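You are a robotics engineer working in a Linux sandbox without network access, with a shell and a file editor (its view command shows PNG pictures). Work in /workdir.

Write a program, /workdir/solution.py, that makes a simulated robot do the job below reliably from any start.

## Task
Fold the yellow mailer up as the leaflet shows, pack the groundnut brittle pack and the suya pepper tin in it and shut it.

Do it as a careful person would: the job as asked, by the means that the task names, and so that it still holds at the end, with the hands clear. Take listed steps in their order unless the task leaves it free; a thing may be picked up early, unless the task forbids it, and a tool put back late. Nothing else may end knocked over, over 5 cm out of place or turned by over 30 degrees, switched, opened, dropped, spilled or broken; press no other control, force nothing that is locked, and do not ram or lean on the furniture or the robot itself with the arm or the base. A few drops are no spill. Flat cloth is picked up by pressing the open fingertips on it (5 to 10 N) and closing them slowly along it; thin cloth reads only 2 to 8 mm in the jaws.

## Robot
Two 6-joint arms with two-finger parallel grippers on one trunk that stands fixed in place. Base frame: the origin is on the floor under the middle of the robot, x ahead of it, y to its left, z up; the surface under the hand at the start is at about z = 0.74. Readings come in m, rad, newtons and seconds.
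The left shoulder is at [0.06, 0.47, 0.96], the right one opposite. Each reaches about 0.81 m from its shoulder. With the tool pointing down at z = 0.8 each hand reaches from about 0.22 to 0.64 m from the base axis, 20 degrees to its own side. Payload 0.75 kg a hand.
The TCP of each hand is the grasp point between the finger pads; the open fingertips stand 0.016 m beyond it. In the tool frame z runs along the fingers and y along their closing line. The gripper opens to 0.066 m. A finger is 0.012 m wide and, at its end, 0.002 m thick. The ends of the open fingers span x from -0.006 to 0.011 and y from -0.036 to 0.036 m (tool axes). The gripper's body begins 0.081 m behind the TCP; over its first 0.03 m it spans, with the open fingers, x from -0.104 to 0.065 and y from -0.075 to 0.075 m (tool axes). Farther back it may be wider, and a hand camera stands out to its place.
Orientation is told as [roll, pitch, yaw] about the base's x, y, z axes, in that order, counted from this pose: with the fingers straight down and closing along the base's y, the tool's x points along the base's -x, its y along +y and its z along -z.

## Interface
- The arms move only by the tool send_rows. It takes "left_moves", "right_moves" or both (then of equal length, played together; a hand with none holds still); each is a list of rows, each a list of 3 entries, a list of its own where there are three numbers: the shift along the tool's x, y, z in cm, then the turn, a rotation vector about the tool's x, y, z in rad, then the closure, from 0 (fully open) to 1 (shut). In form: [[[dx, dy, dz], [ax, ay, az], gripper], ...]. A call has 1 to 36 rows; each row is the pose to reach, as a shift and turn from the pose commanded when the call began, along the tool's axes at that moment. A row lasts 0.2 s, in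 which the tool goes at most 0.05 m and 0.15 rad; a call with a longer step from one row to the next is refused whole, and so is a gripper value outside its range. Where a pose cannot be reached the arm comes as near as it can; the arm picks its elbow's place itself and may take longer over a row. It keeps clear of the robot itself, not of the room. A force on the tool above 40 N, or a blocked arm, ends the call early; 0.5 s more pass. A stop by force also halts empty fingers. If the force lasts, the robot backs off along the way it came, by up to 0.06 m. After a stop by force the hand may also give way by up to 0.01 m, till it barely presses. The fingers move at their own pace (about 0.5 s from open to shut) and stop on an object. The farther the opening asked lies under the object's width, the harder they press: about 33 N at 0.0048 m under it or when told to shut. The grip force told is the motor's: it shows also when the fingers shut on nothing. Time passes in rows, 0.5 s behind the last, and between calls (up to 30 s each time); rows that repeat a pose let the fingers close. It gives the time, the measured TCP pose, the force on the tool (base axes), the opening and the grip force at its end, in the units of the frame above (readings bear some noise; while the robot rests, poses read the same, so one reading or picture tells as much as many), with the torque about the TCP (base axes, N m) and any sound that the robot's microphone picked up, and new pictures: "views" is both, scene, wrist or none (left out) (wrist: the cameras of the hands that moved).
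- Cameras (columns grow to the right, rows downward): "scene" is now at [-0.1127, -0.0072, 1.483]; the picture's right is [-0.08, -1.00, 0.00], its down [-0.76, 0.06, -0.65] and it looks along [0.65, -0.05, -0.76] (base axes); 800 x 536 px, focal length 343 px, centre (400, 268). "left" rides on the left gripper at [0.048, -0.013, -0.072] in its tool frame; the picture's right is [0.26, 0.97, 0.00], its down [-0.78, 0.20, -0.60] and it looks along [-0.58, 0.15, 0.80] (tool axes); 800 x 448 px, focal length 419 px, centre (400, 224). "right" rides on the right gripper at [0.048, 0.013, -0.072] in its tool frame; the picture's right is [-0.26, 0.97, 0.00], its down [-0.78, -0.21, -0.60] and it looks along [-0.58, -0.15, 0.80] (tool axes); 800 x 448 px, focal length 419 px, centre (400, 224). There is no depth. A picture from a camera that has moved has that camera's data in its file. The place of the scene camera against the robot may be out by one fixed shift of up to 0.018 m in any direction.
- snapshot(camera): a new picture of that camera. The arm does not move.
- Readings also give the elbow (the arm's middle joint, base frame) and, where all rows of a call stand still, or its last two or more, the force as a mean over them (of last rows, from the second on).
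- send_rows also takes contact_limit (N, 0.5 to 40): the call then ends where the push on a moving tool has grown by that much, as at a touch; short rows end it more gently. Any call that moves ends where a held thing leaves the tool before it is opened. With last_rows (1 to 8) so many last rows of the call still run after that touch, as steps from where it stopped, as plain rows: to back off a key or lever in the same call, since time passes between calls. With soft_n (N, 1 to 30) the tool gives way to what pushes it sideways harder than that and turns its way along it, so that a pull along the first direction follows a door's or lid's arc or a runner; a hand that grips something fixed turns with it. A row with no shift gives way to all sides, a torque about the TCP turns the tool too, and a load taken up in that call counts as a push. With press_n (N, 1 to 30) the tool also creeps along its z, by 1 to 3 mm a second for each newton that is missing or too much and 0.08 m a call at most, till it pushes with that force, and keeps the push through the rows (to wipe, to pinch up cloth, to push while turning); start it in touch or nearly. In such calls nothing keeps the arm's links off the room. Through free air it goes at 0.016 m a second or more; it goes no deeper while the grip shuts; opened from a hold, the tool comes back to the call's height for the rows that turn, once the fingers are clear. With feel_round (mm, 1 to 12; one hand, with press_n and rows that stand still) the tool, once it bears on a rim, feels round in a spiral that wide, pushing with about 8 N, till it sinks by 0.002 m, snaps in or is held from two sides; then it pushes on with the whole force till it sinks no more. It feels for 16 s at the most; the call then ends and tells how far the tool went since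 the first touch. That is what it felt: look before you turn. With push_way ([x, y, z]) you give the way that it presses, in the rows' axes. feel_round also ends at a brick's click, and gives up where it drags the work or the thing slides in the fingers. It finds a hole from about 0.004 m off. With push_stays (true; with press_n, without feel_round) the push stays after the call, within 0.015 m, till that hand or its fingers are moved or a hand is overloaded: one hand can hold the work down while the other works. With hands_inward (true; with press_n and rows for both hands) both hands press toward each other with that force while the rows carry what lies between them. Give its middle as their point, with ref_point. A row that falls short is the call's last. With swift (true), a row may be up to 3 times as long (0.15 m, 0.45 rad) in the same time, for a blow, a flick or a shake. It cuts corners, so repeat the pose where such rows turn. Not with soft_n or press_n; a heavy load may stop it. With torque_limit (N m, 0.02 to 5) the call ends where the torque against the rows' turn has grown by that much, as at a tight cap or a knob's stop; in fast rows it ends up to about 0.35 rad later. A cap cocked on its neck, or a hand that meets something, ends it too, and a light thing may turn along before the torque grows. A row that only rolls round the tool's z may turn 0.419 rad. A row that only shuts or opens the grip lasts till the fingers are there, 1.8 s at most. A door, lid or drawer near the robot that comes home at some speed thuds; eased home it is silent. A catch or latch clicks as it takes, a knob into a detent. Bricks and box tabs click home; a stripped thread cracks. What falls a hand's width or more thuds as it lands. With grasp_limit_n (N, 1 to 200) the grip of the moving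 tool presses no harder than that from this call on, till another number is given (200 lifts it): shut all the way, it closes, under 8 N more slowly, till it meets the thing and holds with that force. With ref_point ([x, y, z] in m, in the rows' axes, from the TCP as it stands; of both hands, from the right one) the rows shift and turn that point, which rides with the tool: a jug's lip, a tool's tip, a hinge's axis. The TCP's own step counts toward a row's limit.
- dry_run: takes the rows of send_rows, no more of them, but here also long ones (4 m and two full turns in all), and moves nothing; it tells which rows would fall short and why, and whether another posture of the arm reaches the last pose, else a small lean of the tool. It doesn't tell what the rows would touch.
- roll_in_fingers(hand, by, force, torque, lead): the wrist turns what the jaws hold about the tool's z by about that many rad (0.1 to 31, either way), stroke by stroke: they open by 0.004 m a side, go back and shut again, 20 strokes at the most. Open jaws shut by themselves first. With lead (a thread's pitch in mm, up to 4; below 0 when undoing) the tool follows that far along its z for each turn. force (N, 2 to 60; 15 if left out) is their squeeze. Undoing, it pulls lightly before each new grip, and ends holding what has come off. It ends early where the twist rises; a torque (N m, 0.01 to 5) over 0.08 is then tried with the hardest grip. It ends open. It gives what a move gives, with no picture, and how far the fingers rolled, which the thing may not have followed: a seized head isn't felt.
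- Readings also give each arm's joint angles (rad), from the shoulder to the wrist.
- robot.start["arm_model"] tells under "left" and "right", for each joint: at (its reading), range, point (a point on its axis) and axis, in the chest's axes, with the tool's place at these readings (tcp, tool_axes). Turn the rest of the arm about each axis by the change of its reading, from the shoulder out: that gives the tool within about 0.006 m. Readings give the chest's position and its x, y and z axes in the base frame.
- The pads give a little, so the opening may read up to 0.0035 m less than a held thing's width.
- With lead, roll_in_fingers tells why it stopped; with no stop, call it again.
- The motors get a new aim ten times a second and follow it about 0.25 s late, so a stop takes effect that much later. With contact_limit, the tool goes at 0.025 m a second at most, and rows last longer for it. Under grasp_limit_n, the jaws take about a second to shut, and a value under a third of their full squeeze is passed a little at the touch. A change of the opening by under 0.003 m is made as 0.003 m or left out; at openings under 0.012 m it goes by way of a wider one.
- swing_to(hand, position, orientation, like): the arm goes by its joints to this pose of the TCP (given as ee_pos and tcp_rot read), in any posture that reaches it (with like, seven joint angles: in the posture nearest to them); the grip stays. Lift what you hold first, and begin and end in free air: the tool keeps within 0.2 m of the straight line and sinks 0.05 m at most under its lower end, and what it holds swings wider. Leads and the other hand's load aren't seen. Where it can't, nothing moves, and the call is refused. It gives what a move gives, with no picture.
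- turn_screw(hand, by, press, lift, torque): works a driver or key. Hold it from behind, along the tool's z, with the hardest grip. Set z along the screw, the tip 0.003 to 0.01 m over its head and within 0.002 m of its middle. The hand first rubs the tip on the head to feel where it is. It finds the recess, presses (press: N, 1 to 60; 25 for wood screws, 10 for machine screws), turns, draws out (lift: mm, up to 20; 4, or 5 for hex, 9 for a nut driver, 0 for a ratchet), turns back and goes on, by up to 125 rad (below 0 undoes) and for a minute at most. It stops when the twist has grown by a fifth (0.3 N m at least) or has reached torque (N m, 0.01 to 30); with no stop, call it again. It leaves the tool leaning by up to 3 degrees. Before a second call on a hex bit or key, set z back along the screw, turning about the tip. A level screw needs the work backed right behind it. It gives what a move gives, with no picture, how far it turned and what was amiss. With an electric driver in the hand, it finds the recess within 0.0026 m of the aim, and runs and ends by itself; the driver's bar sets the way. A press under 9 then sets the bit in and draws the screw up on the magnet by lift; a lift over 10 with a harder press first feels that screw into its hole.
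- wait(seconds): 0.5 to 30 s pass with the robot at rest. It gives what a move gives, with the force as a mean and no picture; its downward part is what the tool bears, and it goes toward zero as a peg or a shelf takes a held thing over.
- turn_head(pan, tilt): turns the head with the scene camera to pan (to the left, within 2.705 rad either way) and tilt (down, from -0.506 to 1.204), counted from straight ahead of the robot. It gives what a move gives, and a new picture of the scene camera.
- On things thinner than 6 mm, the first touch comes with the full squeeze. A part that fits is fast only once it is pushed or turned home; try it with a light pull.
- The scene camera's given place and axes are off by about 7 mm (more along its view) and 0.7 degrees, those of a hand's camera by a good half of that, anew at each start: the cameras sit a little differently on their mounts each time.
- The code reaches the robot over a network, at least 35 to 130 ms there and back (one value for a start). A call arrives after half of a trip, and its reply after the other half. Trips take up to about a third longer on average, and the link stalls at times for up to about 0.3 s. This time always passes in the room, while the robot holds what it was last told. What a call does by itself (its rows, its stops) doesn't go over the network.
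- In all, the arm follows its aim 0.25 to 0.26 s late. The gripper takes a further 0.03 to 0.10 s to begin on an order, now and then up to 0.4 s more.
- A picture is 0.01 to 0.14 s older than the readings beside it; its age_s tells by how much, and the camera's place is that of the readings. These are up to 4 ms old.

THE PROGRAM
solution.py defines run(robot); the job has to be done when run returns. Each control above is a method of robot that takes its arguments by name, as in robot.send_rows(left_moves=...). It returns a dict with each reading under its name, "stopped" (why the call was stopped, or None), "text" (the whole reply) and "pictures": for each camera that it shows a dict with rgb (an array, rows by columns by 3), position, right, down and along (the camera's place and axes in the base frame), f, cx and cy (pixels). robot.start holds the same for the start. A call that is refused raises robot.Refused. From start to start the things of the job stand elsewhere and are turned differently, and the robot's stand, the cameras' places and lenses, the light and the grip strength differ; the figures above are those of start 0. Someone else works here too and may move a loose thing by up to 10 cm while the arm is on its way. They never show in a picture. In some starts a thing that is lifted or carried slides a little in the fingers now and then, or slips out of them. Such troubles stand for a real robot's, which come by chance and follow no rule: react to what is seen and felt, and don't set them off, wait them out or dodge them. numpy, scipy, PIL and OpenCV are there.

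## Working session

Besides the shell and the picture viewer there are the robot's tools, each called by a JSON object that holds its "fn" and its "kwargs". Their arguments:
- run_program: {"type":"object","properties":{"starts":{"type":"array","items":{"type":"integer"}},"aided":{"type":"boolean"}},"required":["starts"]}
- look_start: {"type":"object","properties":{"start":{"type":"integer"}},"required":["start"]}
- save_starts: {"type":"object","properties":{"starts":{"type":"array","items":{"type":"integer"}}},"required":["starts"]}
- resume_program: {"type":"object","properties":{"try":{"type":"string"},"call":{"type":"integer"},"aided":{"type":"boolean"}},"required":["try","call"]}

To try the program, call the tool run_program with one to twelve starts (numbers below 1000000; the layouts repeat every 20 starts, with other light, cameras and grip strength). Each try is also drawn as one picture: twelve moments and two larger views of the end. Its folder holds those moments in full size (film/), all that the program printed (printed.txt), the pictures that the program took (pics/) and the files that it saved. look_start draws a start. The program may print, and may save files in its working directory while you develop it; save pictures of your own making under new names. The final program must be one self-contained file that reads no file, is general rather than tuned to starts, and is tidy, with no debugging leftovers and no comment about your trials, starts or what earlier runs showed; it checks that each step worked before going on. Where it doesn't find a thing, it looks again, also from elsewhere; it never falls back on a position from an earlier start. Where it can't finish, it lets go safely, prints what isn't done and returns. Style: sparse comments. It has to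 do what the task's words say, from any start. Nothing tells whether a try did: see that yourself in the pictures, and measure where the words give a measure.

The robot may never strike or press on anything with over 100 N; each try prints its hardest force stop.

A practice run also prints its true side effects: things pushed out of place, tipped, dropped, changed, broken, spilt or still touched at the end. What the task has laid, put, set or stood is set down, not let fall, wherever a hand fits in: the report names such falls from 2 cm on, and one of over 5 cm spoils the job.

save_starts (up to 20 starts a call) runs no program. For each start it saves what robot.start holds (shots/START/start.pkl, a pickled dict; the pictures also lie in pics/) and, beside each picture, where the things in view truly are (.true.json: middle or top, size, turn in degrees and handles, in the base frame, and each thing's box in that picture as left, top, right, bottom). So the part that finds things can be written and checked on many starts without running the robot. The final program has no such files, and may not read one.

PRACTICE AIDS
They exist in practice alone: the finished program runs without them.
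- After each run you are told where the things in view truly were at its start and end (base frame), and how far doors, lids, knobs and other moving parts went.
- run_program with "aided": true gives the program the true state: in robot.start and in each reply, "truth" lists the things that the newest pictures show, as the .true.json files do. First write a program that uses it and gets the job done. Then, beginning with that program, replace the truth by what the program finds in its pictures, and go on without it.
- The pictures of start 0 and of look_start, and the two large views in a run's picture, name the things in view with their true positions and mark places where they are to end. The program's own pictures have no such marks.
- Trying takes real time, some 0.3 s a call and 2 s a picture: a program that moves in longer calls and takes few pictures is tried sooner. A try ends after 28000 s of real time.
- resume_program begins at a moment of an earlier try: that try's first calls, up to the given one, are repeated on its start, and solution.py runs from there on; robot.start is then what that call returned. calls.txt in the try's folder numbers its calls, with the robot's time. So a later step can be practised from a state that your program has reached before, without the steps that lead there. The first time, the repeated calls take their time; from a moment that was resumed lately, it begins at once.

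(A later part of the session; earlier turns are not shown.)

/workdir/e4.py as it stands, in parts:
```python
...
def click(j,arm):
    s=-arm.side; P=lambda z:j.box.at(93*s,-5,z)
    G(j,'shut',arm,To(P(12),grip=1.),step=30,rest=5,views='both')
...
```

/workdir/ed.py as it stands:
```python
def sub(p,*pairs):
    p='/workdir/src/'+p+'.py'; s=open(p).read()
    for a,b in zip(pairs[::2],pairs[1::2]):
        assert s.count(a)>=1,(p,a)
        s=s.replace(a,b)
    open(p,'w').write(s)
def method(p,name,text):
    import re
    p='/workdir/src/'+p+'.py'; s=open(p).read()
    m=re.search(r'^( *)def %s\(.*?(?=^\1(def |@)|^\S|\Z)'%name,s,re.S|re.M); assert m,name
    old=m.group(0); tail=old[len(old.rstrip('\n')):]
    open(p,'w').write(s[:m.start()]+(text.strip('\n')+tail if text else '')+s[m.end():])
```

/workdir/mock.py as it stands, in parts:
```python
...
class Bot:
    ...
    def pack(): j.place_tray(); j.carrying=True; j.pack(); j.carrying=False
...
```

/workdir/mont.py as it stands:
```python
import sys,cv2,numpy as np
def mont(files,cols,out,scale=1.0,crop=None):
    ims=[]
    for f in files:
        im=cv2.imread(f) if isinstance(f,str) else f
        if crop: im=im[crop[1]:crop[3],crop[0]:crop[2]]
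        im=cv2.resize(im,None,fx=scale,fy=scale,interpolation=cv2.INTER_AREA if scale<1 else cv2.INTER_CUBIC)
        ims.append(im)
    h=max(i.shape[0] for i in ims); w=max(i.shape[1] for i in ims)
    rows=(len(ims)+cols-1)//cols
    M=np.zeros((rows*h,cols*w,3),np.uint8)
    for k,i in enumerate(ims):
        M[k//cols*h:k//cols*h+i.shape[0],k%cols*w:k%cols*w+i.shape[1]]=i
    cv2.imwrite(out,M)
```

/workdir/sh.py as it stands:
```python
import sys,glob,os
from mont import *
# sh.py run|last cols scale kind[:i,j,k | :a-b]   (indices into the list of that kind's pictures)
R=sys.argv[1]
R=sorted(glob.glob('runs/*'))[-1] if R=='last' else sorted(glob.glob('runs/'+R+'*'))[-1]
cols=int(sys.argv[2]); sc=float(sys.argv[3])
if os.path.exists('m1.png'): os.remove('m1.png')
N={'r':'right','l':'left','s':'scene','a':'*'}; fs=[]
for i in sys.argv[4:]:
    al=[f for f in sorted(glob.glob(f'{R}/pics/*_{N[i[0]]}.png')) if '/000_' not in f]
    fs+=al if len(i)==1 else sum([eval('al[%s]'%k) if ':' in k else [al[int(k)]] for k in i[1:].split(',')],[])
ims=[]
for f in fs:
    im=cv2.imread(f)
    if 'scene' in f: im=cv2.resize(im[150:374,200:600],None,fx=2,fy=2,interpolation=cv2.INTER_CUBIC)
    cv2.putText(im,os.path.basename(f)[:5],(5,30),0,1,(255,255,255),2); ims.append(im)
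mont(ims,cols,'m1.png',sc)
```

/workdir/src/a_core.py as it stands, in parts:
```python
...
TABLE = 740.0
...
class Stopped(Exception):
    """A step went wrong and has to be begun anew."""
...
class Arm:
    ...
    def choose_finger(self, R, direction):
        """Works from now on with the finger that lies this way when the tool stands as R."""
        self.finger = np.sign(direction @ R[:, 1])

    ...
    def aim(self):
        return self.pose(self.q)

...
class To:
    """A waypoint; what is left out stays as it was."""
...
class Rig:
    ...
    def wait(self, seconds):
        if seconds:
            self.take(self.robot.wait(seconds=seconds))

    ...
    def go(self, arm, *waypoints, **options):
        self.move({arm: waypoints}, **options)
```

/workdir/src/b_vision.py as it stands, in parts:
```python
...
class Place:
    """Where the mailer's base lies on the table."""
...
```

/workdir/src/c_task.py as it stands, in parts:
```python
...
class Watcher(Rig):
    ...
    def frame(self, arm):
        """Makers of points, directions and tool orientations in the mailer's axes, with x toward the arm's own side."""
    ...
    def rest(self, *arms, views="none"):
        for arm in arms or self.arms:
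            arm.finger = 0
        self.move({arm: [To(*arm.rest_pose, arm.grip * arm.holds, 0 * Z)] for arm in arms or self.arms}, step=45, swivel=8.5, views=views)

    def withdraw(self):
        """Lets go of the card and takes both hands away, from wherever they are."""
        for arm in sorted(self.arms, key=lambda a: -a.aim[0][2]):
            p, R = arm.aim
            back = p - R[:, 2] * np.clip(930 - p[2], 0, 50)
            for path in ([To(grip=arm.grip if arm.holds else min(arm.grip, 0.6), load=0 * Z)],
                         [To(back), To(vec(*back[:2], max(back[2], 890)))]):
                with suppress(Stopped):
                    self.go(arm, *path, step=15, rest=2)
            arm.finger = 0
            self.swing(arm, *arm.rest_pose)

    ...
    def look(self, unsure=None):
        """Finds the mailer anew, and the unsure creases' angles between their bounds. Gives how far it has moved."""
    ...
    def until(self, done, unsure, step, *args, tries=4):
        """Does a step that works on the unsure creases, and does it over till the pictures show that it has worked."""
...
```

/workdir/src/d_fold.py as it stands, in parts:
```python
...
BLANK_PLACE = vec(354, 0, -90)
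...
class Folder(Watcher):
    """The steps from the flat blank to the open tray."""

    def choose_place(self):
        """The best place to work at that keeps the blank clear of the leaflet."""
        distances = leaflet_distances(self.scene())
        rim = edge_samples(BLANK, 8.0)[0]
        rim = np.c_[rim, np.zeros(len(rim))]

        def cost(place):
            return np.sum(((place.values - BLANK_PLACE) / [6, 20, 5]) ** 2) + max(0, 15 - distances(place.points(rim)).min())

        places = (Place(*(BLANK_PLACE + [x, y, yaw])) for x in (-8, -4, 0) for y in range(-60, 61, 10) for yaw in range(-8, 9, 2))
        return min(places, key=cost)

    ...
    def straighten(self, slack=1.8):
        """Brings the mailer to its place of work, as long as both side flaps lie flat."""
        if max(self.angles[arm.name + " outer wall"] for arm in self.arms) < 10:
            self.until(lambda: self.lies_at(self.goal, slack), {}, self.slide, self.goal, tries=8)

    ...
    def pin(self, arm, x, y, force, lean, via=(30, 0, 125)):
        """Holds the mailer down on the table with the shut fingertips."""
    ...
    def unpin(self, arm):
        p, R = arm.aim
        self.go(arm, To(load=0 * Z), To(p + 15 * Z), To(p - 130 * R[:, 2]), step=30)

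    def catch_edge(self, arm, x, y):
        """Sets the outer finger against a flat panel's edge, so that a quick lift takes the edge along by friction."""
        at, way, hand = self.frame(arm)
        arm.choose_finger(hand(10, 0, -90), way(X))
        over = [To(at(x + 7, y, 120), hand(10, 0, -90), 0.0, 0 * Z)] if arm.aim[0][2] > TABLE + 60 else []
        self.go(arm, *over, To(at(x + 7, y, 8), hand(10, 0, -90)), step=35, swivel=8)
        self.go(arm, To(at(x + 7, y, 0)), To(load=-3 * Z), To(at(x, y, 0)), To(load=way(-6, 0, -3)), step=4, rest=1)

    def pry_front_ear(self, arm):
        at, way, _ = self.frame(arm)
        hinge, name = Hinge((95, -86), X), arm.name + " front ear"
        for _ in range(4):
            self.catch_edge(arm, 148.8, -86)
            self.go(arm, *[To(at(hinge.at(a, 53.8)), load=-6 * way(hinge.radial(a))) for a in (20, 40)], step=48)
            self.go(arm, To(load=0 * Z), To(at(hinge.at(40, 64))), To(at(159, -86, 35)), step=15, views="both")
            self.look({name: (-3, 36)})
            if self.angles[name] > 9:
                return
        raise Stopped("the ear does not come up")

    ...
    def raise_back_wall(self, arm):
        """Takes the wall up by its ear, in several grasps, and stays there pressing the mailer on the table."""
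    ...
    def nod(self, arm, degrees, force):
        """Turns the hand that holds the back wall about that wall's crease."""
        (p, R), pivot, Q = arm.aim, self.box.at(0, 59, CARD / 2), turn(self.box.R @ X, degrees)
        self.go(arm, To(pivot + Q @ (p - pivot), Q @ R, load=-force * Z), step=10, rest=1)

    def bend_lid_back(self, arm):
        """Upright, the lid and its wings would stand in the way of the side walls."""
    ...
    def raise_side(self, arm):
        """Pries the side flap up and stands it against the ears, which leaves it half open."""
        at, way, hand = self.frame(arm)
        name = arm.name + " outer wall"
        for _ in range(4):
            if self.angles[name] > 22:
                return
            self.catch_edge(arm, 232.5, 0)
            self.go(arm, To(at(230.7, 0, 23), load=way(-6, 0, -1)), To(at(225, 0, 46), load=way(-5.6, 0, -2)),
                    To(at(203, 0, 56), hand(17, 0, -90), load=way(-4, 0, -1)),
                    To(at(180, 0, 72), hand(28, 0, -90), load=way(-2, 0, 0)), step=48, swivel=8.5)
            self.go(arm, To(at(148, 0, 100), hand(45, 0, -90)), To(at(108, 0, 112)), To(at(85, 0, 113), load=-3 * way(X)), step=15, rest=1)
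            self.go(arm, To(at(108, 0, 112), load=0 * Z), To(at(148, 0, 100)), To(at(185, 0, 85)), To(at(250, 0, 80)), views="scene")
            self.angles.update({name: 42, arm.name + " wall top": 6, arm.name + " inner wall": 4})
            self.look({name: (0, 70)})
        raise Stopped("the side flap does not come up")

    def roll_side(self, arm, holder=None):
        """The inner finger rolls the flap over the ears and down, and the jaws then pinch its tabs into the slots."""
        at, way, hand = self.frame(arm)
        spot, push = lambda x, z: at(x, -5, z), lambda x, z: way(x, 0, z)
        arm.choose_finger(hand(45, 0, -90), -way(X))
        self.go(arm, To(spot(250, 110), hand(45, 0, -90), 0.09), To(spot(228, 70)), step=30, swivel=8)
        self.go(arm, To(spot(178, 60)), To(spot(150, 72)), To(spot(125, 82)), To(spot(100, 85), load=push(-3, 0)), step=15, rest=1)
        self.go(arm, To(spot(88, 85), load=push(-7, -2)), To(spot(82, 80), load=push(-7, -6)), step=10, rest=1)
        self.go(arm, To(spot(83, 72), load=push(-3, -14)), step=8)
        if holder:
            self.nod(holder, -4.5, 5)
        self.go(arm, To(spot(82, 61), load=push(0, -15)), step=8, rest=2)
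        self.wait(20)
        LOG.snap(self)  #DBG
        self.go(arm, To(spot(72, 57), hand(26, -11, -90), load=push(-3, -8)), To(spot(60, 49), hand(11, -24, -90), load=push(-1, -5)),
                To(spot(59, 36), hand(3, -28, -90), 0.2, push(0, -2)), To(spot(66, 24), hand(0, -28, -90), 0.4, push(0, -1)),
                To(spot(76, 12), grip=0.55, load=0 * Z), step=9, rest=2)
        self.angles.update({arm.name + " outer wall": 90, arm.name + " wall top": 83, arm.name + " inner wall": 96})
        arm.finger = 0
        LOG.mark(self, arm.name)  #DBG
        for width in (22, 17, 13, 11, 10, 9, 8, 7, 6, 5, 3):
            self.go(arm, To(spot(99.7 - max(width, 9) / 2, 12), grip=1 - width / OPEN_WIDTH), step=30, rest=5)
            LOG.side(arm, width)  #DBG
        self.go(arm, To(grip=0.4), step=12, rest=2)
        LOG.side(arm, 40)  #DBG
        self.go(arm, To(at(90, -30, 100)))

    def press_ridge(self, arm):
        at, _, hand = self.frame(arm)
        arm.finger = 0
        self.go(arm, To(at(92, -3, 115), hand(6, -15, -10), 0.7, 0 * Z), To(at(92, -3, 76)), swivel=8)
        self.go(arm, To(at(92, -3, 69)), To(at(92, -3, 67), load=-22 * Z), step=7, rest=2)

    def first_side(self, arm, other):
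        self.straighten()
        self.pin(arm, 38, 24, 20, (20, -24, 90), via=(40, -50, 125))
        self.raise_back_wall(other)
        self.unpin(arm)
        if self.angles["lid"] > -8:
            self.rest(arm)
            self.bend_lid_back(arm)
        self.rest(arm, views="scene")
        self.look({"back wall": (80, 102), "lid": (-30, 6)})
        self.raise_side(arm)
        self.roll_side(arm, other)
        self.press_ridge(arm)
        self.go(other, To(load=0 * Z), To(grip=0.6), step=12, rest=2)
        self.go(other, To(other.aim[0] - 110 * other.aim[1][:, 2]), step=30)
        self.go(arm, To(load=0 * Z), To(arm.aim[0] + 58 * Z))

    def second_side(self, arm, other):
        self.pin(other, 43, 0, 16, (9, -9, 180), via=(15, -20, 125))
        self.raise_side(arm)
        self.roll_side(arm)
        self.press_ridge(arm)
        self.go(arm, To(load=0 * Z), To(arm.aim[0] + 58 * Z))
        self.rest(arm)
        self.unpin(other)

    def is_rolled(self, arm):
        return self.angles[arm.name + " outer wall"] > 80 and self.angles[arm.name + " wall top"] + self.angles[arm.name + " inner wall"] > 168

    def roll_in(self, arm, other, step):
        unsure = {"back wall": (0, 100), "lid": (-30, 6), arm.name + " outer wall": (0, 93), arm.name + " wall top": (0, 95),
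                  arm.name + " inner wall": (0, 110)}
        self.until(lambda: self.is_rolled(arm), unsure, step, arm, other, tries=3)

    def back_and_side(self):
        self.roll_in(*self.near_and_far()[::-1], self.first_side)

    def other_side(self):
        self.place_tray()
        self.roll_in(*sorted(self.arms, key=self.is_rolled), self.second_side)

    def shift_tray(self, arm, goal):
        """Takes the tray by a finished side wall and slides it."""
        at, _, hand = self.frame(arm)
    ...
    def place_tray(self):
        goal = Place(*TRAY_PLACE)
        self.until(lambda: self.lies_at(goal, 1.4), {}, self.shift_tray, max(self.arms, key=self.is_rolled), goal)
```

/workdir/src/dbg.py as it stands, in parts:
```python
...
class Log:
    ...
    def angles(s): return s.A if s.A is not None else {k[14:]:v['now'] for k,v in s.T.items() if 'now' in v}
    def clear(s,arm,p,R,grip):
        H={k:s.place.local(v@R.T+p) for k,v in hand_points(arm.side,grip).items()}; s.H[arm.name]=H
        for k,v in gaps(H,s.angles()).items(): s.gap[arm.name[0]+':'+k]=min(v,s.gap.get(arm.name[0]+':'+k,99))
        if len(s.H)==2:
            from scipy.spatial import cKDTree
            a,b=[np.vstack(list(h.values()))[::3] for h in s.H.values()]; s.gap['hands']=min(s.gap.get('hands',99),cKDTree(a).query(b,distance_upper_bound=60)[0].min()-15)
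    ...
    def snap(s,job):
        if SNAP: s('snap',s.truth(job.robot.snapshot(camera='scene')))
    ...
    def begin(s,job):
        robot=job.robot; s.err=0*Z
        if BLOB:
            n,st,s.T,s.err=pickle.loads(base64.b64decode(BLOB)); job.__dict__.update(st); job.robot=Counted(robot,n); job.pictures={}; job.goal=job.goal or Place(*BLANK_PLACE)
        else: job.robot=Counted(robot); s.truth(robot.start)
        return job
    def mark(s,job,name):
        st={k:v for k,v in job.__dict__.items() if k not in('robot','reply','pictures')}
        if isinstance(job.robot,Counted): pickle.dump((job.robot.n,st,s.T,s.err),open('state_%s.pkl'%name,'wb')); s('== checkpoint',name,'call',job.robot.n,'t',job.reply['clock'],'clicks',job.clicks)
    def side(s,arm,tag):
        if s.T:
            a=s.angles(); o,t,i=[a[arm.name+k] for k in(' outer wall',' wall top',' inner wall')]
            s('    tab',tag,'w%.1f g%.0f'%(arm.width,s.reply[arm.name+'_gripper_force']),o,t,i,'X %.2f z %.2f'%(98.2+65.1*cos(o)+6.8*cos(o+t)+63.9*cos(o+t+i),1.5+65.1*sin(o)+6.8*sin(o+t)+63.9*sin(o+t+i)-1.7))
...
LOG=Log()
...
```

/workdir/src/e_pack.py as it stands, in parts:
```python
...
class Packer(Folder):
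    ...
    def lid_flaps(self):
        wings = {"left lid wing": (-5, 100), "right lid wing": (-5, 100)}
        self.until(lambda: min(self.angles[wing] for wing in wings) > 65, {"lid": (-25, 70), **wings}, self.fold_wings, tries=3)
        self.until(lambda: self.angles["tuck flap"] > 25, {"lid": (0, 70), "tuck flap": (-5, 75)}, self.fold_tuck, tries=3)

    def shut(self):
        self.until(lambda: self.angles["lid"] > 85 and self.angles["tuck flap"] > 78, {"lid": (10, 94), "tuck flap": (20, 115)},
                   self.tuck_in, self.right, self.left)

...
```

```bash
cd /workdir; cat > e1.py <<'EOF'
from ed import *
method('d_fold','roll_side','''
    def roll_side(self, arm, holder=None):
        """The inner finger rolls the flap over the ears and down, which leaves the jaws astride the new wall."""
        at, way, hand = self.frame(arm)
        spot, push = lambda x, z: at(x, -5, z), lambda x, z: way(x, 0, z)
        arm.choose_finger(hand(45, 0, -90), -way(X))
        self.go(arm, To(spot(250, 110), hand(45, 0, -90), 0.09), To(spot(228, 70)), step=30, swivel=8)
        self.go(arm, To(spot(178, 60)), To(spot(150, 72)), To(spot(125, 82)), To(spot(100, 85), load=push(-3, 0)), step=15, rest=1)
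        self.go(arm, To(spot(88, 85), load=push(-7, -2)), To(spot(82, 80), load=push(-7, -6)), step=10, rest=1)
        self.go(arm, To(spot(83, 72), load=push(-3, -14)), step=8)
        if holder:
            self.nod(holder, -4.5, 5)
        self.go(arm, To(spot(82, 61), load=push(0, -15)), step=8, rest=2)
        self.wait(20)
        LOG.snap(self)  #DBG
        self.go(arm, To(spot(72, 57), hand(26, -11, -90), load=push(-3, -8)), To(spot(60, 49), hand(11, -24, -90), load=push(-1, -5)),
                To(spot(59, 36), hand(3, -28, -90), 0.2, push(0, -2)), To(spot(66, 24), hand(0, -28, -90), 0.4, push(0, -1)),
                To(spot(76, 12), grip=0.55, load=0 * Z), step=9, rest=2)
        self.angles.update({arm.name + " outer wall": 90, arm.name + " wall top": 82, arm.name + " inner wall": 97})
''')
method('d_fold','press_ridge','''
    def seat_tabs(self, arm, heard):
        """Pinches the rolled wall, so that its tabs stand over the slots, and strokes it down till they click."""
        at, _, hand = self.frame(arm)
        R = hand(0, -28, -90)
        arm.finger = 0
        LOG.mark(self, arm.name)  #DBG
        if arm.aim[0][2] > TABLE + 60:
            self.go(arm, To(at(92, -5, 17) - 110 * R[:, 2], R, 0.4), To(at(92, -5, 17)), swivel=8)
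        for force in (6, 7, 8, 10, 12):
            if self.clicks > heard:
                break
            self.go(arm, To(at(93, -5, 17), grip=1.0), step=30, rest=5)
            LOG.side(arm, 'pinch')  #DBG
            self.go(arm, To(), rest=3, grasp_limit_n=5)
            self.go(arm, To(at(94, -5, 13), load=-force * Z), step=4, rest=2)
            LOG.side(arm, 'stroke')  #DBG
            self.go(arm, To(at(94, -5, 18), grip=0.68, load=0 * Z), step=8, rest=2, grasp_limit_n=200)
        if self.clicks > heard:
            self.rolled.add(arm)
        self.go(arm, To(at(94, -5, 18) - 20 * R[:, 2], grip=0.55), To(at(94, -5, 18) - 95 * R[:, 2]), step=20)
''')
method('d_fold','first_side','''
    def first_side(self, arm, other):
        heard = self.clicks
        self.straighten()
        self.pin(arm, 38, 24, 20, (20, -24, 90), via=(40, -50, 125))
        self.raise_back_wall(other)
        self.unpin(arm)
        if self.angles["lid"] > -8:
            self.rest(arm)
            self.bend_lid_back(arm)
        self.rest(arm, views="scene")
        self.look({"back wall": (80, 102), "lid": (-30, 6)})
        self.raise_side(arm)
        self.roll_side(arm, other)
        self.seat_tabs(arm, heard)
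        self.go(other, To(load=0 * Z), To(grip=0.6), step=12, rest=2)
        self.go(other, To(other.aim[0] - 110 * other.aim[1][:, 2]), step=30)
''')
method('d_fold','second_side','''
    def second_side(self, arm, other):
        heard = self.clicks
        self.pin(other, 43, 0, 16, (9, -9, 180), via=(15, -20, 125))
        self.raise_side(arm)
        self.roll_side(arm)
        self.seat_tabs(arm, heard)
        self.rest(arm)
        self.unpin(other)
''')
method('d_fold','is_rolled','')
method('d_fold','roll_in','''
    def roll_in(self, arm, other, step):
        def attempt():
            if self.angles[arm.name + " outer wall"] > 80:
                self.seat_tabs(arm, self.clicks)
            else:
                step(arm, other)
            if arm in self.rolled:
                unsure.clear()

        unsure = {"back wall": (0, 100), "lid": (-30, 6), arm.name + " outer wall": (0, 93), arm.name + " wall top": (0, 95),
                  arm.name + " inner wall": (0, 110)}
        self.until(lambda: arm in self.rolled, unsure, attempt, tries=3)
''')
sub('d_fold','''sorted(self.arms, key=self.is_rolled)''','''sorted(self.arms, key=lambda arm: arm in self.rolled)''',
'''max(self.arms, key=self.is_rolled)''','''max(self.arms, key=lambda arm: arm in self.rolled)''',
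'''    """The steps from the flat blank to the open tray."""
''','''    """The steps from the flat blank to the open tray."""

    def __init__(self, robot):
        super().__init__(robot)
        self.rolled = set()
''',
'''        for _ in range(4):
            if self.angles[name] > 22:
                return
            self.catch_edge(arm, 232.5, 0)''','''        for attempt in range(5):
            if self.angles[name] > 22:
                return
            if attempt == 4:
                raise Stopped("the side flap does not come up")
            self.catch_edge(arm, 232.5, 0)''',
'''            self.look({name: (0, 70)})
        raise Stopped("the side flap does not come up")''','''            self.look({name: (0, 70)})''')
sub('c_task','''                    self.go(arm, *path, step=15, rest=2)
''','''                    self.go(arm, *path, step=15, rest=2, **({} if arm.holds else {"grasp_limit_n": 200}))
''')
sub('dbg','''job.goal=job.goal or Place(*BLANK_PLACE)''','''job.goal=job.goal or Place(*BLANK_PLACE); job.__dict__.setdefault('rolled',set())''')
EOF
python3 e1.py
cat > x1.py <<'EOF'
def experiment(s):
    arm,other=s.right,s.left
    s.seat_tabs(arm,s.clicks)
    s.go(other, To(load=0 * Z), To(grip=0.6), step=12, rest=2)
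    s.go(other, To(other.aim[0] - 110 * other.aim[1][:, 2]), step=30)
    s.rest(views='scene')
    s.look({"back wall": (0, 100), "lid": (-30, 6)})
    LOG.mark(s,6)
    s.other_side()
    LOG.mark(s,7)
    s.pack()
    LOG.mark(s,8)
    s.lid_flaps()
    LOG.mark(s,9)
    s.shut()
EOF
python3 mk.py exp right 057 x1.py
```

```text
runs/057_start0 ['== checkpoint right call 188 t 521.3 clicks 0\n']
1762 lines
```

{"fn": "resume_program", "kwargs": {"try": "057_start0", "call": 188, "aided": true}}

```text
start 0: the program crashed; ended at 825 s after 127 calls; force stops 0; side effects: none; picture: runs/061_start0/film.png
truly, at the start (base frame, m): yellow mailer middle [0.38, -0.142, 0.741], turned -28.0 degrees; groundnut brittle pack middle [0.423, -0.402, 0.749], turned 6.0 degrees; yellow mailer inside top [0.382, -0.139, 0.743], turned -28.0 degrees; suya pepper tin middle [0.564, 0.239, 0.749], turned -50.0 degrees; yellow mailer front wall middle [0.338, -0.223, 0.741], turned to 0.0 degrees (shut 90.0, open 0.0); yellow mailer right front ear middle [0.445, -0.279, 0.741], turned to -0.0 degrees (shut 90.0, open 0.0); yellow mailer left front ear middle [0.231, -0.165, 0.741], turned to -0.0 degrees (shut 90.0, open 0.0); yellow mailer left back ear middle [0.316, -0.006, 0.741], turned to 0.0 degrees (shut 90.0, open 0.0); yellow mailer right outer wall middle [0.496, -0.204, 0.741], turned to -0.0 degrees (shut 90.0, open 0.0); yellow mailer left lid wing middle [0.368, 0.07, 0.741], turned to 0.0 degrees (shut 90.0, open 0.0); yellow mailer left outer wall middle [0.265, -0.081, 0.741], turned to -0.0 degrees (shut 90.0, open 0.0); yellow mailer left wall top middle [0.233, -0.064, 0.741], turned to 0.0 degrees (shut 90.0, open 0.0); yellow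 mailer left inner wall middle [0.202, -0.048, 0.741], turned to 0.0 degrees (shut 90.0, open 0.0); yellow mailer right wall top middle [0.528, -0.221, 0.741], turned to 0.0 degrees (shut 90.0, open 0.0); yellow mailer back wall middle [0.423, -0.061, 0.741], turned to -0.0 degrees (shut 90.0, open 0.0); yellow mailer right inner wall middle [0.559, -0.237, 0.741], turned to 0.0 degrees (shut 90.0, open 0.0)
truly, at the end (base frame, m): yellow mailer middle [0.37, -0.007, 0.741], turned -90.0 degrees; groundnut brittle pack middle [0.375, -0.036, 0.752], turned -180.0 degrees; yellow mailer inside top [0.374, -0.007, 0.743], turned -90.0 degrees; suya pepper tin middle [0.376, 0.026, 0.752], turned -64.0 degrees; yellow mailer right lid wing middle [0.376, -0.096, 0.841], turned to 86.4 degrees (shut 90.0, open 0.0); yellow mailer right wall top middle [0.369, -0.103, 0.807], turned to 86.0 degrees (shut 90.0, open 0.0); yellow mailer left lid wing middle [0.377, 0.081, 0.842], turned to 86.8 degrees (shut 90.0, open 0.0); yellow mailer left wall top middle [0.37, 0.088, 0.807], turned to 80.5 degrees (shut 90.0, open 0.0); yellow mailer right outer wall middle [0.369, -0.106, 0.774], turned to 89.6 degrees (shut 90.0, open 0.0); yellow mailer right inner wall middle [0.369, -0.099, 0.775], turned to 93.4 degrees (shut 90.0, open 0.0); yellow mailer left inner wall middle [0.37, 0.084, 0.776], turned to 98.8 degrees (shut 90.0, open 0.0); yellow mailer tuck flap middle [0.35, -0.007, 0.927], turned to -1.3 degrees (shut 90.0, open 0.0); yellow mailer lid middle [0.397, -0.007, 0.854], turned to 33.9 degrees (shut 90.0, open 0.0); yellow mailer front wall middle [0.31, -0.007, 0.774], turned to 89.4 degrees (shut 90.0, open 0.0); yellow mailer back wall middle [0.429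, -0.007, 0.774], turned to 89.7 degrees (shut 90.0, open 0.0)
truly, parts that move: yellow mailer front wall turns from 90 (shut) to 0 (open) degrees: 0 at the start, 0 to 89.4 on the way, 89.4 at the end; yellow mailer right front ear turns from 90 (shut) to 0 (open) degrees: -0 at the start, -0 to 89.5 on the way, 89.5 at the end; yellow mailer left front ear turns from 90 (shut) to 0 (open) degrees: -0 at the start, -0 to 90.6 on the way, 89.5 at the end; yellow mailer left back ear turns from 90 (shut) to 0 (open) degrees: 0 at the start, 0 to 90.4 on the way, 89.5 at the end; yellow mailer right outer wall turns from 90 (shut) to 0 (open) degrees: -0 at the start, -0 to 89.9 on the way, 89.6 at the end; yellow mailer left lid wing turns from 90 (shut) to 0 (open) degrees: 0 at the start, -0.1 to 91.2 on the way, 86.8 at the end; yellow mailer left outer wall turns from 90 (shut) to 0 (open) degrees: -0 at the start, -0 to 90.4 on the way, 89.6 at the end; yellow mailer left wall top turns from 90 (shut) to 0 (open) degrees: 0 at the start, -0.1 to 98.2 on the way, 80.5 at the end
Traceback (most recent call last):
  File "solution.py", line 1731, in run
    if LOG.skip(job, number): continue  #DBG
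       ~~~~~~~~^^^^^^^^^^^^^
  File "solution.py", line 374, in skip
    if not number: experiment(job)
                   ~~~~~~~~~~^^^^^
  File "solution.py", line 1755, in experiment
    s.lid_flaps()
    ~~~~~~~~~~~^^
  File "solution.py", line 1701, in lid_flaps
    self.until(lambda: self.angles["tuck flap"] > 25, {"lid": (0, 70), "tuck flap": (-5, 75)}, self.fold_tuck, tries=3)
    ~~~~~~~~~~^^^^^^^^^^^^^^^^^^^^^^^^^^^^^^^^^^^^^^^^^^^^^^^^^^^^^^^^^^^^^^^^^^^^^^^^^^^^^^^^^^^^^^^^^^^^^^^^^^^^^^^^^
  File "solution.py", line 1030, in until
    raise Failed("it did not work in %d tries" % tries)
<run_path>.Failed: it did not work in 3 tries
```

```bash
cd /workdir; ./lg 061 190
```

```text
== checkpoint right call 188 t 521.3 clicks 0
189 seat_tabs:11 |R p(94 -4 17) e(1 1 -0) F(-6 4 -6) w8   # M(363 9 744)y-88 t2 F=87 B=86 lid=-15 tuck=-2 lfe=91 rfe=90 lbe=90 rbe=89 ro=90 rt=71 ri=110 rw=-1 
    tab pinch w8.3 g33 89.9 70.6 109.5 X 91.90 z 3.27
190 seat_tabs:13 |R p(95 -4 17) e(2 1 -0) F(-3 2 -5) w9   # M(363 8 744)y-88 t2 ri=109 
191 seat_tabs:14 |R p(94 -4 13) e(0 1 0) F(3 -1 10) w9  heard: click, click # M(362 9 744)y-88 t1 B=87 lbe=89 rt=80 ri=100 
    tab stroke w9.0 g6 89.8 80.3 100.0 X 91.84 z 2.17
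192 seat_tabs:16 |R p(96 -5 17) e(2 -0 -1) F(-7 4 -5) w22   # M(362 8 745)y-89 t1 F=88 ri=99 
193 seat_tabs:19 |R p(93 -48 99) e(-1 1 -2) F(-6 2 -4) w30   # M(382 -1 744)y-77 t1 lbe=78 
194 experiment:3 |L p(-91 31 38) e(1 3 4) F(0 1 -4) w27   # M(388 -3 741)y-74 t0 lbe=75 
195 experiment:4 |L p(-93 -24 132) e(1 1 1) F(7 3 -2) w27   
196 rest:3   # tuck=-1 
  look1 r35 q0.92 (392 -1 -74) d(0.7 1.5 0.0) B=89/87 lid=-17/-15
== checkpoint 6 call 196 t 537.3 clicks 2
197 shift_tray:3 |R p(93 -9 115) e(-1 -1 0) F(3 -5 2) w33   
198 shift_tray:4 |R p(95 -10 49) e(1 -2 1) F(-1 1 3) w33   
199 shift_tray:5 |R p(95 -9 49) e(1 -1 1) F(0 1 7) w9   # M(388 -1 752)y-74 t6 rt=86 ri=94 
200 shift_tray:9 |R p(96 -10 49) e(2 -2 -0) F(-5 2 -6) w9   # M(362 1 752)y-90 t6 
201 shift_tray:10 |R p(96 -10 49) e(2 -2 -0) F(-3 2 -4) w33   # M(362 -1 741)y-91 t0 ri=93 
202 shift_tray:11 |R p(93 -8 116) e(-1 0 1) F(0 -0 -4) w33   # li=1 
203 rest:3   # lt=1 
  look1 r0 q0.88 (366 0 -90) d(0.7 1.8 0.2) 
204 pin:4 |R p(57 -20 136) e(-1 0 -1) F(6 -4 0) w0   # rbe=90 
  look2 r0 q0.89 (366 1 -91) d(0.1 1.5 -0.0) 
205 pin:6 |R p(46 1 15) e(3 1 3) F(6 -4 2) w0   
206 pin:7 |R p(45 1 2) e(2 1 -3) F(8 -6 20) w0   # M(363 0 741)y-91 t0 
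207 catch_edge:5 |L p(-240 -1 10) e(-0 -1 2) F(1 2 2) w64   
208 catch_edge:6 |L p(-233 -3 -2) e(-0 -3 -2) F(-9 -7 4) w65   
209 raise_side:10 |L p(-182 -2 72) e(-2 -2 0) F(2 6 -2) w64   # lo=18 lt=35 li=20 
210 raise_side:13 |L p(-83 -1 113) e(2 -1 0) F(-7 -5 1) w64   # B=86 lo=80 lt=29 li=14 
211 raise_side:14 |L p(-248 0 79) e(2 0 -1) F(1 6 -4) w64   # lt=16 li=7 
  look1 r0 q0.86 (366 0 -90) d(1.9 1.3 0.7) lo=41/80
212 roll_side:5 |L p(-229 -5 70) e(-1 -0 -0) F(-1 -5 3) w60   # lo=37 
213 roll_side:6 |L p(-98 -8 86) e(2 -3 1) F(-4 -5 3) w60   # lbe=89 lo=86 lt=18 
214 roll_side:7 |L p(-80 -9 77) e(2 -4 -3) F(-8 -4 6) w60   # lbe=90 lo=90 lt=48 li=16 
215 roll_side:8 |L p(-82 -9 62) e(1 -4 -10) F(0 0 7) w60   # lbe=89 lo=85 lt=92 
216 roll_side:11 |L p(-82 -8 53) e(0 -3 -8) F(-2 -5 9) w61   # lfe=89 lo=89 lt=98 li=40 
snap # M(363 1 741)y-91 t0 B=87 
219 roll_side:14 |L p(-72 -6 14) e(4 -1 2) F(4 1 5) w30   # lfe=90 li=63 
== checkpoint left call 219 t 606.3 clicks 2
220 seat_tabs:11 |L p(-95 -5 16) e(-2 0 -1) F(7 5 -9) w8   # M(364 1 742)y-91 t0 F=87 lbe=90 lo=90 lt=72 li=109 
    tab pinch w8.3 g33 90.0 71.5 108.6 X 91.86 z 3.16
221 seat_tabs:13 |L p(-95 -5 16) e(-2 -0 -1) F(4 4 -7) w9   # M(363 1 742)y-91 t0 li=108 
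222 seat_tabs:14 |L p(-94 -6 13) e(-0 -1 0) F(-3 -1 9) w9  heard: click, click # M(363 1 741)y-91 t0 F=89 B=89 lt=80 li=100 
    tab stroke w9.0 g6 89.7 80.4 100.0 X 91.95 z 2.17
223 seat_tabs:16 |L p(-97 -6 16) e(-3 -1 -2) F(1 1 -5) w21   # li=99 
224 seat_tabs:19 |L p(-93 -49 102) e(1 1 -0) F(7 3 -3) w30   
225 rest:3   
226 unpin:2 |R p(62 -19 133) e(0 3 1) F(-6 5 -2) w0   # M(364 1 741)y-91 t0 
227 rest:3   
  look1 r0 q0.85 (368 3 -91) d(0.2 1.8 0.1) 
== checkpoint 7 call 227 t 623.8 clicks 4
  scene  tin [405. 453.   0.] share 0.60 d(0.7 1.3 0) z0 tilt0
229 take_up:6 |L p(-472 44 120) e(-3 1 -0) F(0 1 3) w66   
230 take_up:7 |L p(-468 44 64) e(-1 2 -1) F(-0 -1 1) w66   
  wrist  tin [399. 452.   0.] share 0.18 d(-5.3 -0.2 0) z0 tilt0
231 take_up:15 |L p(-450 29 6) e(-0 2 -0) F(-1 -5 2) w66   
232 take_up:16 |L p(-451 31 5) e(-1 4 -1) F(-0 -2 2) w51   
233 set_down:7 |L p(-30 4 19) e(-1 -1 0) F(1 1 3) w51   
234 set_down:10 |L p(-28 6 14) e(1 1 5) F(-4 -3 11) w51   
235 set_down:11 |L p(-31 5 7) e(-2 0 -2) F(-1 -1 3) w64   
236 set_down:12 |L p(-27 -17 112) e(2 -1 -0) F(0 -0 -4) w64   
237 rest:3   
  scene  tin [367.  31.   0.] share 0.43 d(-5.2 -2.6 0) z3 tilt0
238 handle:2 |L p(-327 -40 193) e(-0 1 3) F(3 6 -0) w64   
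  scene pack [ 399. -456.    4.] share 0.49 d(3.5 1.3 -2) z0 tilt0
240 take_up:6 |R p(461 13 122) e(-0 -0 2) F(0 -6 -1) w66   
241 take_up:7 |R p(460 19 66) e(-0 2 1) F(-1 3 3) w66   
  wrist pack [ 397. -455.    6.] share 0.62 d(1.5 2.3 0) z0 tilt0
242 take_up:15 |R p(459 32 6) e(0 -0 -1) F(0 3 3) w66   
243 take_up:16 |R p(459 31 4) e(0 -1 -3) F(-0 5 2) w43   
244 set_down:7 |R p(35 4 19) e(1 -1 -0) F(-2 1 2) w43   
245 set_down:10 |R p(36 3 5) e(2 -3 -5) F(-0 -1 2) w43   
246 set_down:11 |R p(36 2 4) e(2 -3 -5) F(1 -1 1) w55   
247 set_down:12 |R p(33 -13 112) e(-1 4 0) F(0 -0 -5) w55   
248 rest:3   
  scene pack [395. -40. -15.] share 0.30 d(24.4 -5.1 -14) z3 tilt0
249 take_up:6 |R p(41 18 120) e(1 -1 0) F(9 -5 -0) w64   
250 take_up:7 |R p(39 16 67) e(-1 -0 2) F(-1 0 3) w64   
  wrist pack [367. -39.   2.] share 0.21 d(-3.6 -4.6 3) z3 tilt0
STOPPED the groundnut brittle pack has been moved
251 withdraw:8 |L p(-328 -42 194) e(-1 -1 4) F(1 2 -0) w64   
252 withdraw:8 |L p(-328 -42 194) e(-1 -1 4) F(1 1 -0) w64   
253 withdraw:10 |L p(-328 -42 190) e(-1 -0 -0) F(1 1 3) w64   
254 withdraw:8 |R p(39 15 65) e(-0 -1 0) F(-1 -0 1) w64   
255 withdraw:8 |R p(35 5 152) e(-2 -1 2) F(0 -1 -4) w64   
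256 withdraw:10 |R p(333 -35 185) e(0 -1 -5) F(-2 6 -0) w64   
  scene pack [394. -40. -15.] share 0.30 d(23.9 -5.4 -14) z3 tilt0
258 take_up:6 |R p(41 20 120) e(1 2 0) F(10 -6 0) w64   
259 take_up:7 |R p(39 18 66) e(-1 3 1) F(-2 2 2) w64   
  wrist pack [367. -40.   2.] share 0.23 d(-3.1 -4.9 3) z3 tilt0
STOPPED the groundnut brittle pack has been moved
260 withdraw:8 |L p(-328 -42 188) e(-2 -1 -2) F(-1 1 -2) w64   
261 withdraw:8 |L p(-328 -42 189) e(-2 -1 -1) F(1 1 -2) w64   
262 withdraw:10 |L p(-328 -42 189) e(-1 -1 -1) F(0 1 3) w64   
263 withdraw:8 |R p(39 18 64) e(-1 2 -1) F(-2 2 2) w64   
264 withdraw:8 |R p(37 7 151) e(-1 2 1) F(-1 1 -4) w64   
265 withdraw:10 |R p(333 -36 184) e(0 -1 -6) F(-3 6 0) w64   
  scene pack [392. -39. -15.] share 0.29 d(21.6 -4.6 -14) z3 tilt0
267 take_up:6 |R p(41 16 120) e(1 -0 -0) F(8 -5 -2) w64   
268 take_up:7 |R p(38 15 65) e(-1 2 1) F(-3 1 2) w64   
  wrist pack [368. -40.  -2.] share 0.20 d(-2.4 -5.6 -1) z3 tilt0
269 take_up:15 |R p(40 -0 10) e(-3 -1 1) F(5 -5 4) w64   # M(362 -6 741)y-89 t0 lid=-14 
270 take_up:16 |R p(40 5 11) e(-4 4 2) F(2 -1 4) w43   
271 set_down:7 |R p(35 5 19) e(1 0 -0) F(-2 1 2) w43   
272 set_down:10 |R p(34 5 11) e(0 0 2) F(4 -2 8) w43   
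273 set_down:11 |R p(35 5 9) e(1 0 -1) F(3 -0 3) w55   
274 set_down:12 |R p(32 -16 116) e(-2 1 4) F(0 1 -5) w55   
275 rest:3   
  scene pack [374. -37.  18.] share 0.30 d(3.8 -3.9 17) z3 tilt0
276 handle:2 |R p(332 -34 193) e(-1 0 3) F(-3 6 0) w64   
== checkpoint 8 call 276 t 728.8 clicks 4
277 fold_wings:17 |L p(-131 97 178) e(-2 2 0) F(-6 -11 -2) w36 |R p(131 94 177) e(1 -1 -1) F(6 -10 -2) w36   
  look1 r0 q0.86 (366 -4 -89) d(0.1 2.1 -0.6) 
278 fold_wings:19 |L p(-120 83 142) e(1 0 3) F(9 13 0) w36 |R p(122 83 136) e(1 -0 -3) F(-8 13 -1) w36   
279 fold_wings:20 |L p(-119 82 141) e(2 -1 2) F(3 6 -1) w2 |R p(122 81 137) e(1 -2 -2) F(-3 6 0) w2   # M(363 -6 742)y-89 t0 lid=-17 rw=0 
280 fold_wings:23 |L p(-85 27 147) e(1 1 4) F(-4 -3 4) w2 |R p(85 24 139) e(-0 -2 -3) F(7 -5 -1) w2   # M(367 -8 741)y-88 t0 lid=-1 lw=90 rw=93 
281 fold_wings:24 |L p(-81 -19 89) e(5 3 8) F(2 -3 13) w2 |R p(88 -18 80) e(3 4 -1) F(-2 1 1) w2   # M(368 -8 746)y-89 t4 lid=57 lw=91 rw=91 
283 fold_wings:26 |L p(-89 -22 80) e(-1 0 -0) F(6 2 -4) w17 |R p(88 -22 79) e(0 0 -2) F(-7 2 -5) w17   # M(369 -8 741)y-90 t0 lid=34 lw=87 rw=86 
284 fold_wings:28 |L p(-121 -37 138) e(2 -3 -2) F(7 1 -5) w17 |R p(123 -33 140) e(-0 1 -1) F(-6 1 -4) w17   # M(370 -7 741)y-90 t0 
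285 rest:3   
  look1 r0 q0.86 (374 -5 -90) d(0.5 1.7 0.1) lid=65/34 lw=72/87 rw=88/86
286 fold_tuck:11 |L p(-136 -79 129) e(-0 -1 -2) F(1 2 2) w33 |R p(137 -79 130) e(1 -1 -1) F(-1 3 2) w33   
287 fold_tuck:12 |L p(-67 -80 130) e(-1 -2 -1) F(-3 -3 4) w33 |R p(67 -79 132) e(1 -1 1) F(3 -3 3) w33   
288 fold_tuck:13 |L p(-67 -77 129) e(-1 1 -2) F(-2 -1 3) w0 |R p(66 -78 131) e(0 0 0) F(3 -4 3) w0   
STOPPED the tuck flap is not in the fingers
289 withdraw:8 |R p(66 -78 131) e(0 0 -0) F(1 -2 2) w26   
290 withdraw:8 |R p(118 -78 149) e(2 0 -1) F(-2 3 -6) w26   
291 withdraw:10 |R p(327 -53 181) e(2 -6 -9) F(-1 2 -2) w26   # B=90 
292 withdraw:8 |L p(-66 -78 129) e(0 0 -2) F(-2 -3 2) w26   
293 withdraw:8 |L p(-116 -79 146) e(0 -1 -4) F(2 4 -8) w26   
294 withdraw:10 |L p(-337 -48 180) e(-2 -7 -10) F(1 0 -4) w26   
  look1 r0 q0.84 (374 -5 -89) d(0.3 1.9 0.2) lid=60/34 tuck=-2/-1
296 fold_tuck:11 |L p(-136 -72 144) e(0 -0 1) F(0 2 2) w32 |R p(136 -72 142) e(-0 -0 -1) F(-1 2 2) w32   
297 fold_tuck:12 |L p(-65 -73 143) e(1 -1 -1) F(-3 -3 5) w32 |R p(66 -73 142) e(-0 -1 -1) F(3 -4 4) w32   
298 fold_tuck:13 |L p(-64 -71 142) e(2 1 -1) F(-3 -3 2) w0 |R p(65 -72 142) e(-1 -0 -1) F(3 -3 3) w0   
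STOPPED the tuck flap is not in the fingers
299 withdraw:8 |R p(65 -71 141) e(-1 1 -2) F(2 -1 2) w26   
300 withdraw:8 |R p(114 -71 147) e(1 0 -3) F(-3 3 -6) w26   
301 withdraw:10 |R p(327 -54 180) e(2 -7 -10) F(-0 1 -3) w26   
302 withdraw:8 |L p(-63 -70 142) e(3 1 -1) F(-3 -2 1) w26   
303 withdraw:8 |L p(-113 -74 148) e(0 -2 -2) F(3 3 -7) w26   
304 withdraw:10 |L p(-338 -47 180) e(-2 -6 -10) F(-0 1 -4) w26   
  look1 r0 q0.85 (374 -5 -90) d(0.4 1.8 0.1) lid=59/34 tuck=-2/-1
306 fold_tuck:11 |L p(-138 -70 145) e(-2 -0 -1) F(1 2 1) w32 |R p(136 -72 146) e(-0 -2 -1) F(-1 2 2) w32   
307 fold_tuck:12 |L p(-68 -70 146) e(-2 -0 -0) F(-4 -3 4) w32 |R p(67 -71 146) e(1 -1 -1) F(4 -3 3) w32   
308 fold_tuck:13 |L p(-67 -69 145) e(-1 1 -1) F(-3 -3 2) w0 |R p(67 -70 144) e(1 -0 -2) F(2 -4 2) w0   
STOPPED the tuck flap is not in the fingers
309 withdraw:8 |R p(66 -71 144) e(0 -1 -3) F(2 -2 3) w26   
310 withdraw:8 |R p(111 -70 148) e(1 0 -2) F(-1 3 -7) w26   
311 withdraw:10 |R p(327 -53 180) e(2 -6 -10) F(0 1 -3) w26   
312 withdraw:8 |L p(-67 -68 145) e(-1 1 -1) F(-1 -1 1) w26   
313 withdraw:8 |L p(-111 -70 148) e(-1 0 -2) F(2 2 -6) w26   
314 withdraw:10 |L p(-338 -48 180) e(-2 -7 -10) F(1 0 -4) w26   
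  look1 r0 q0.84 (374 -5 -90) d(0.5 1.7 -0.0) lid=58/34 tuck=-2/-1
Traceback (most recent call last):
  File "solution.py", line 1731, in run
    if LOG.skip(job, number): continue  #DBG
       ~~~~~~~~^^^^^^^^^^^^^
  File "solution.py", line 374, in skip
    if not number: experiment(job)
                   ~~~~~~~~~~^^^^^
  File "solution.py", line 1755, in experiment
    s.lid_flaps()
```

View /workdir/runs/061_start0/film.png

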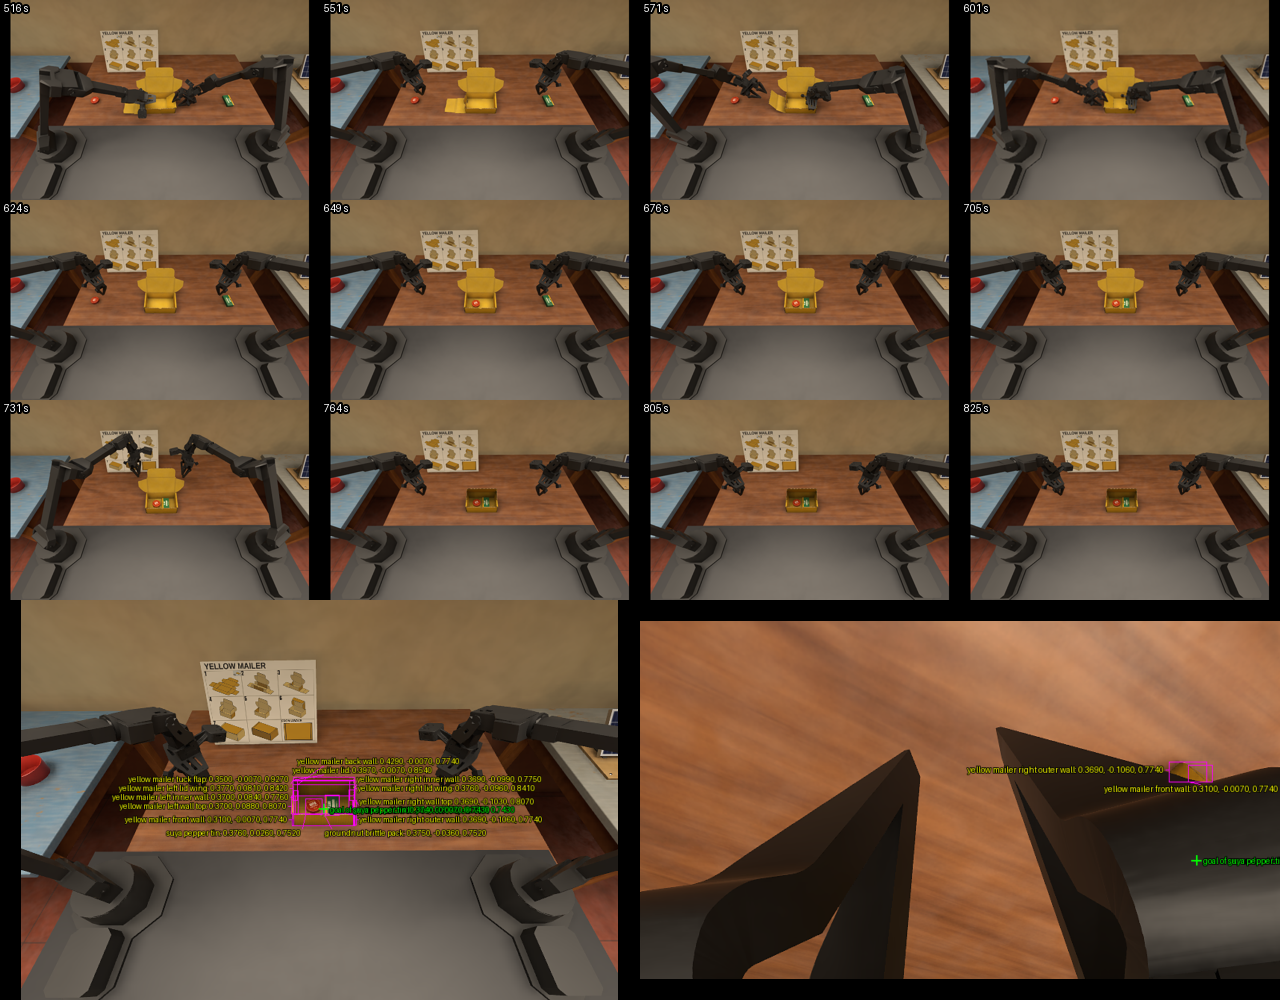

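```bash
cd /workdir; ls runs/061_start0/pics | grep png | tr '\n' ' '; python3 sh.py 061 2 0.8 l:2 r:3 s:8 >/dev/null; python3 - <<'EOF'
import glob,cv2,sys
sys.path.insert(0,'.')
from mont import *
R='runs/061_start0/pics/'
l=sorted(glob.glob(R+'*_left.png')); r=sorted(glob.glob(R+'*_right.png')); s=sorted(glob.glob(R+'*_scene.png'))
print(l,r,len(s))
ims=[cv2.imread(f) for f in l[:1]+r[1:3]]
for f in s[8:9]:
    ims.append(cv2.resize(cv2.imread(f)[215:327,300:500],None,fx=4,fy=4,interpolation=cv2.INTER_CUBIC))
mont(ims,2,'m1.png',0.8)
EOF
```

```text
243_scene.png 250_scene.png 251_right.png 251_scene.png 258_scene.png 266_scene.png 275_scene.png 276_scene.png 278_left.png 285_scene.png 287_scene.png 289_right.png 296_scene.png 298_right.png 305_scene.png 307_right.png 314_scene.png 316_right.png 323_scene.png 325_scene.png 333_scene.png 343_scene.png 353_scene.png 363_scene.png ['runs/061_start0/pics/278_left.png'] ['runs/061_start0/pics/251_right.png', 'runs/061_start0/pics/289_right.png', 'runs/061_start0/pics/298_right.png', 'runs/061_start0/pics/307_right.png', 'runs/061_start0/pics/316_right.png'] 18
```

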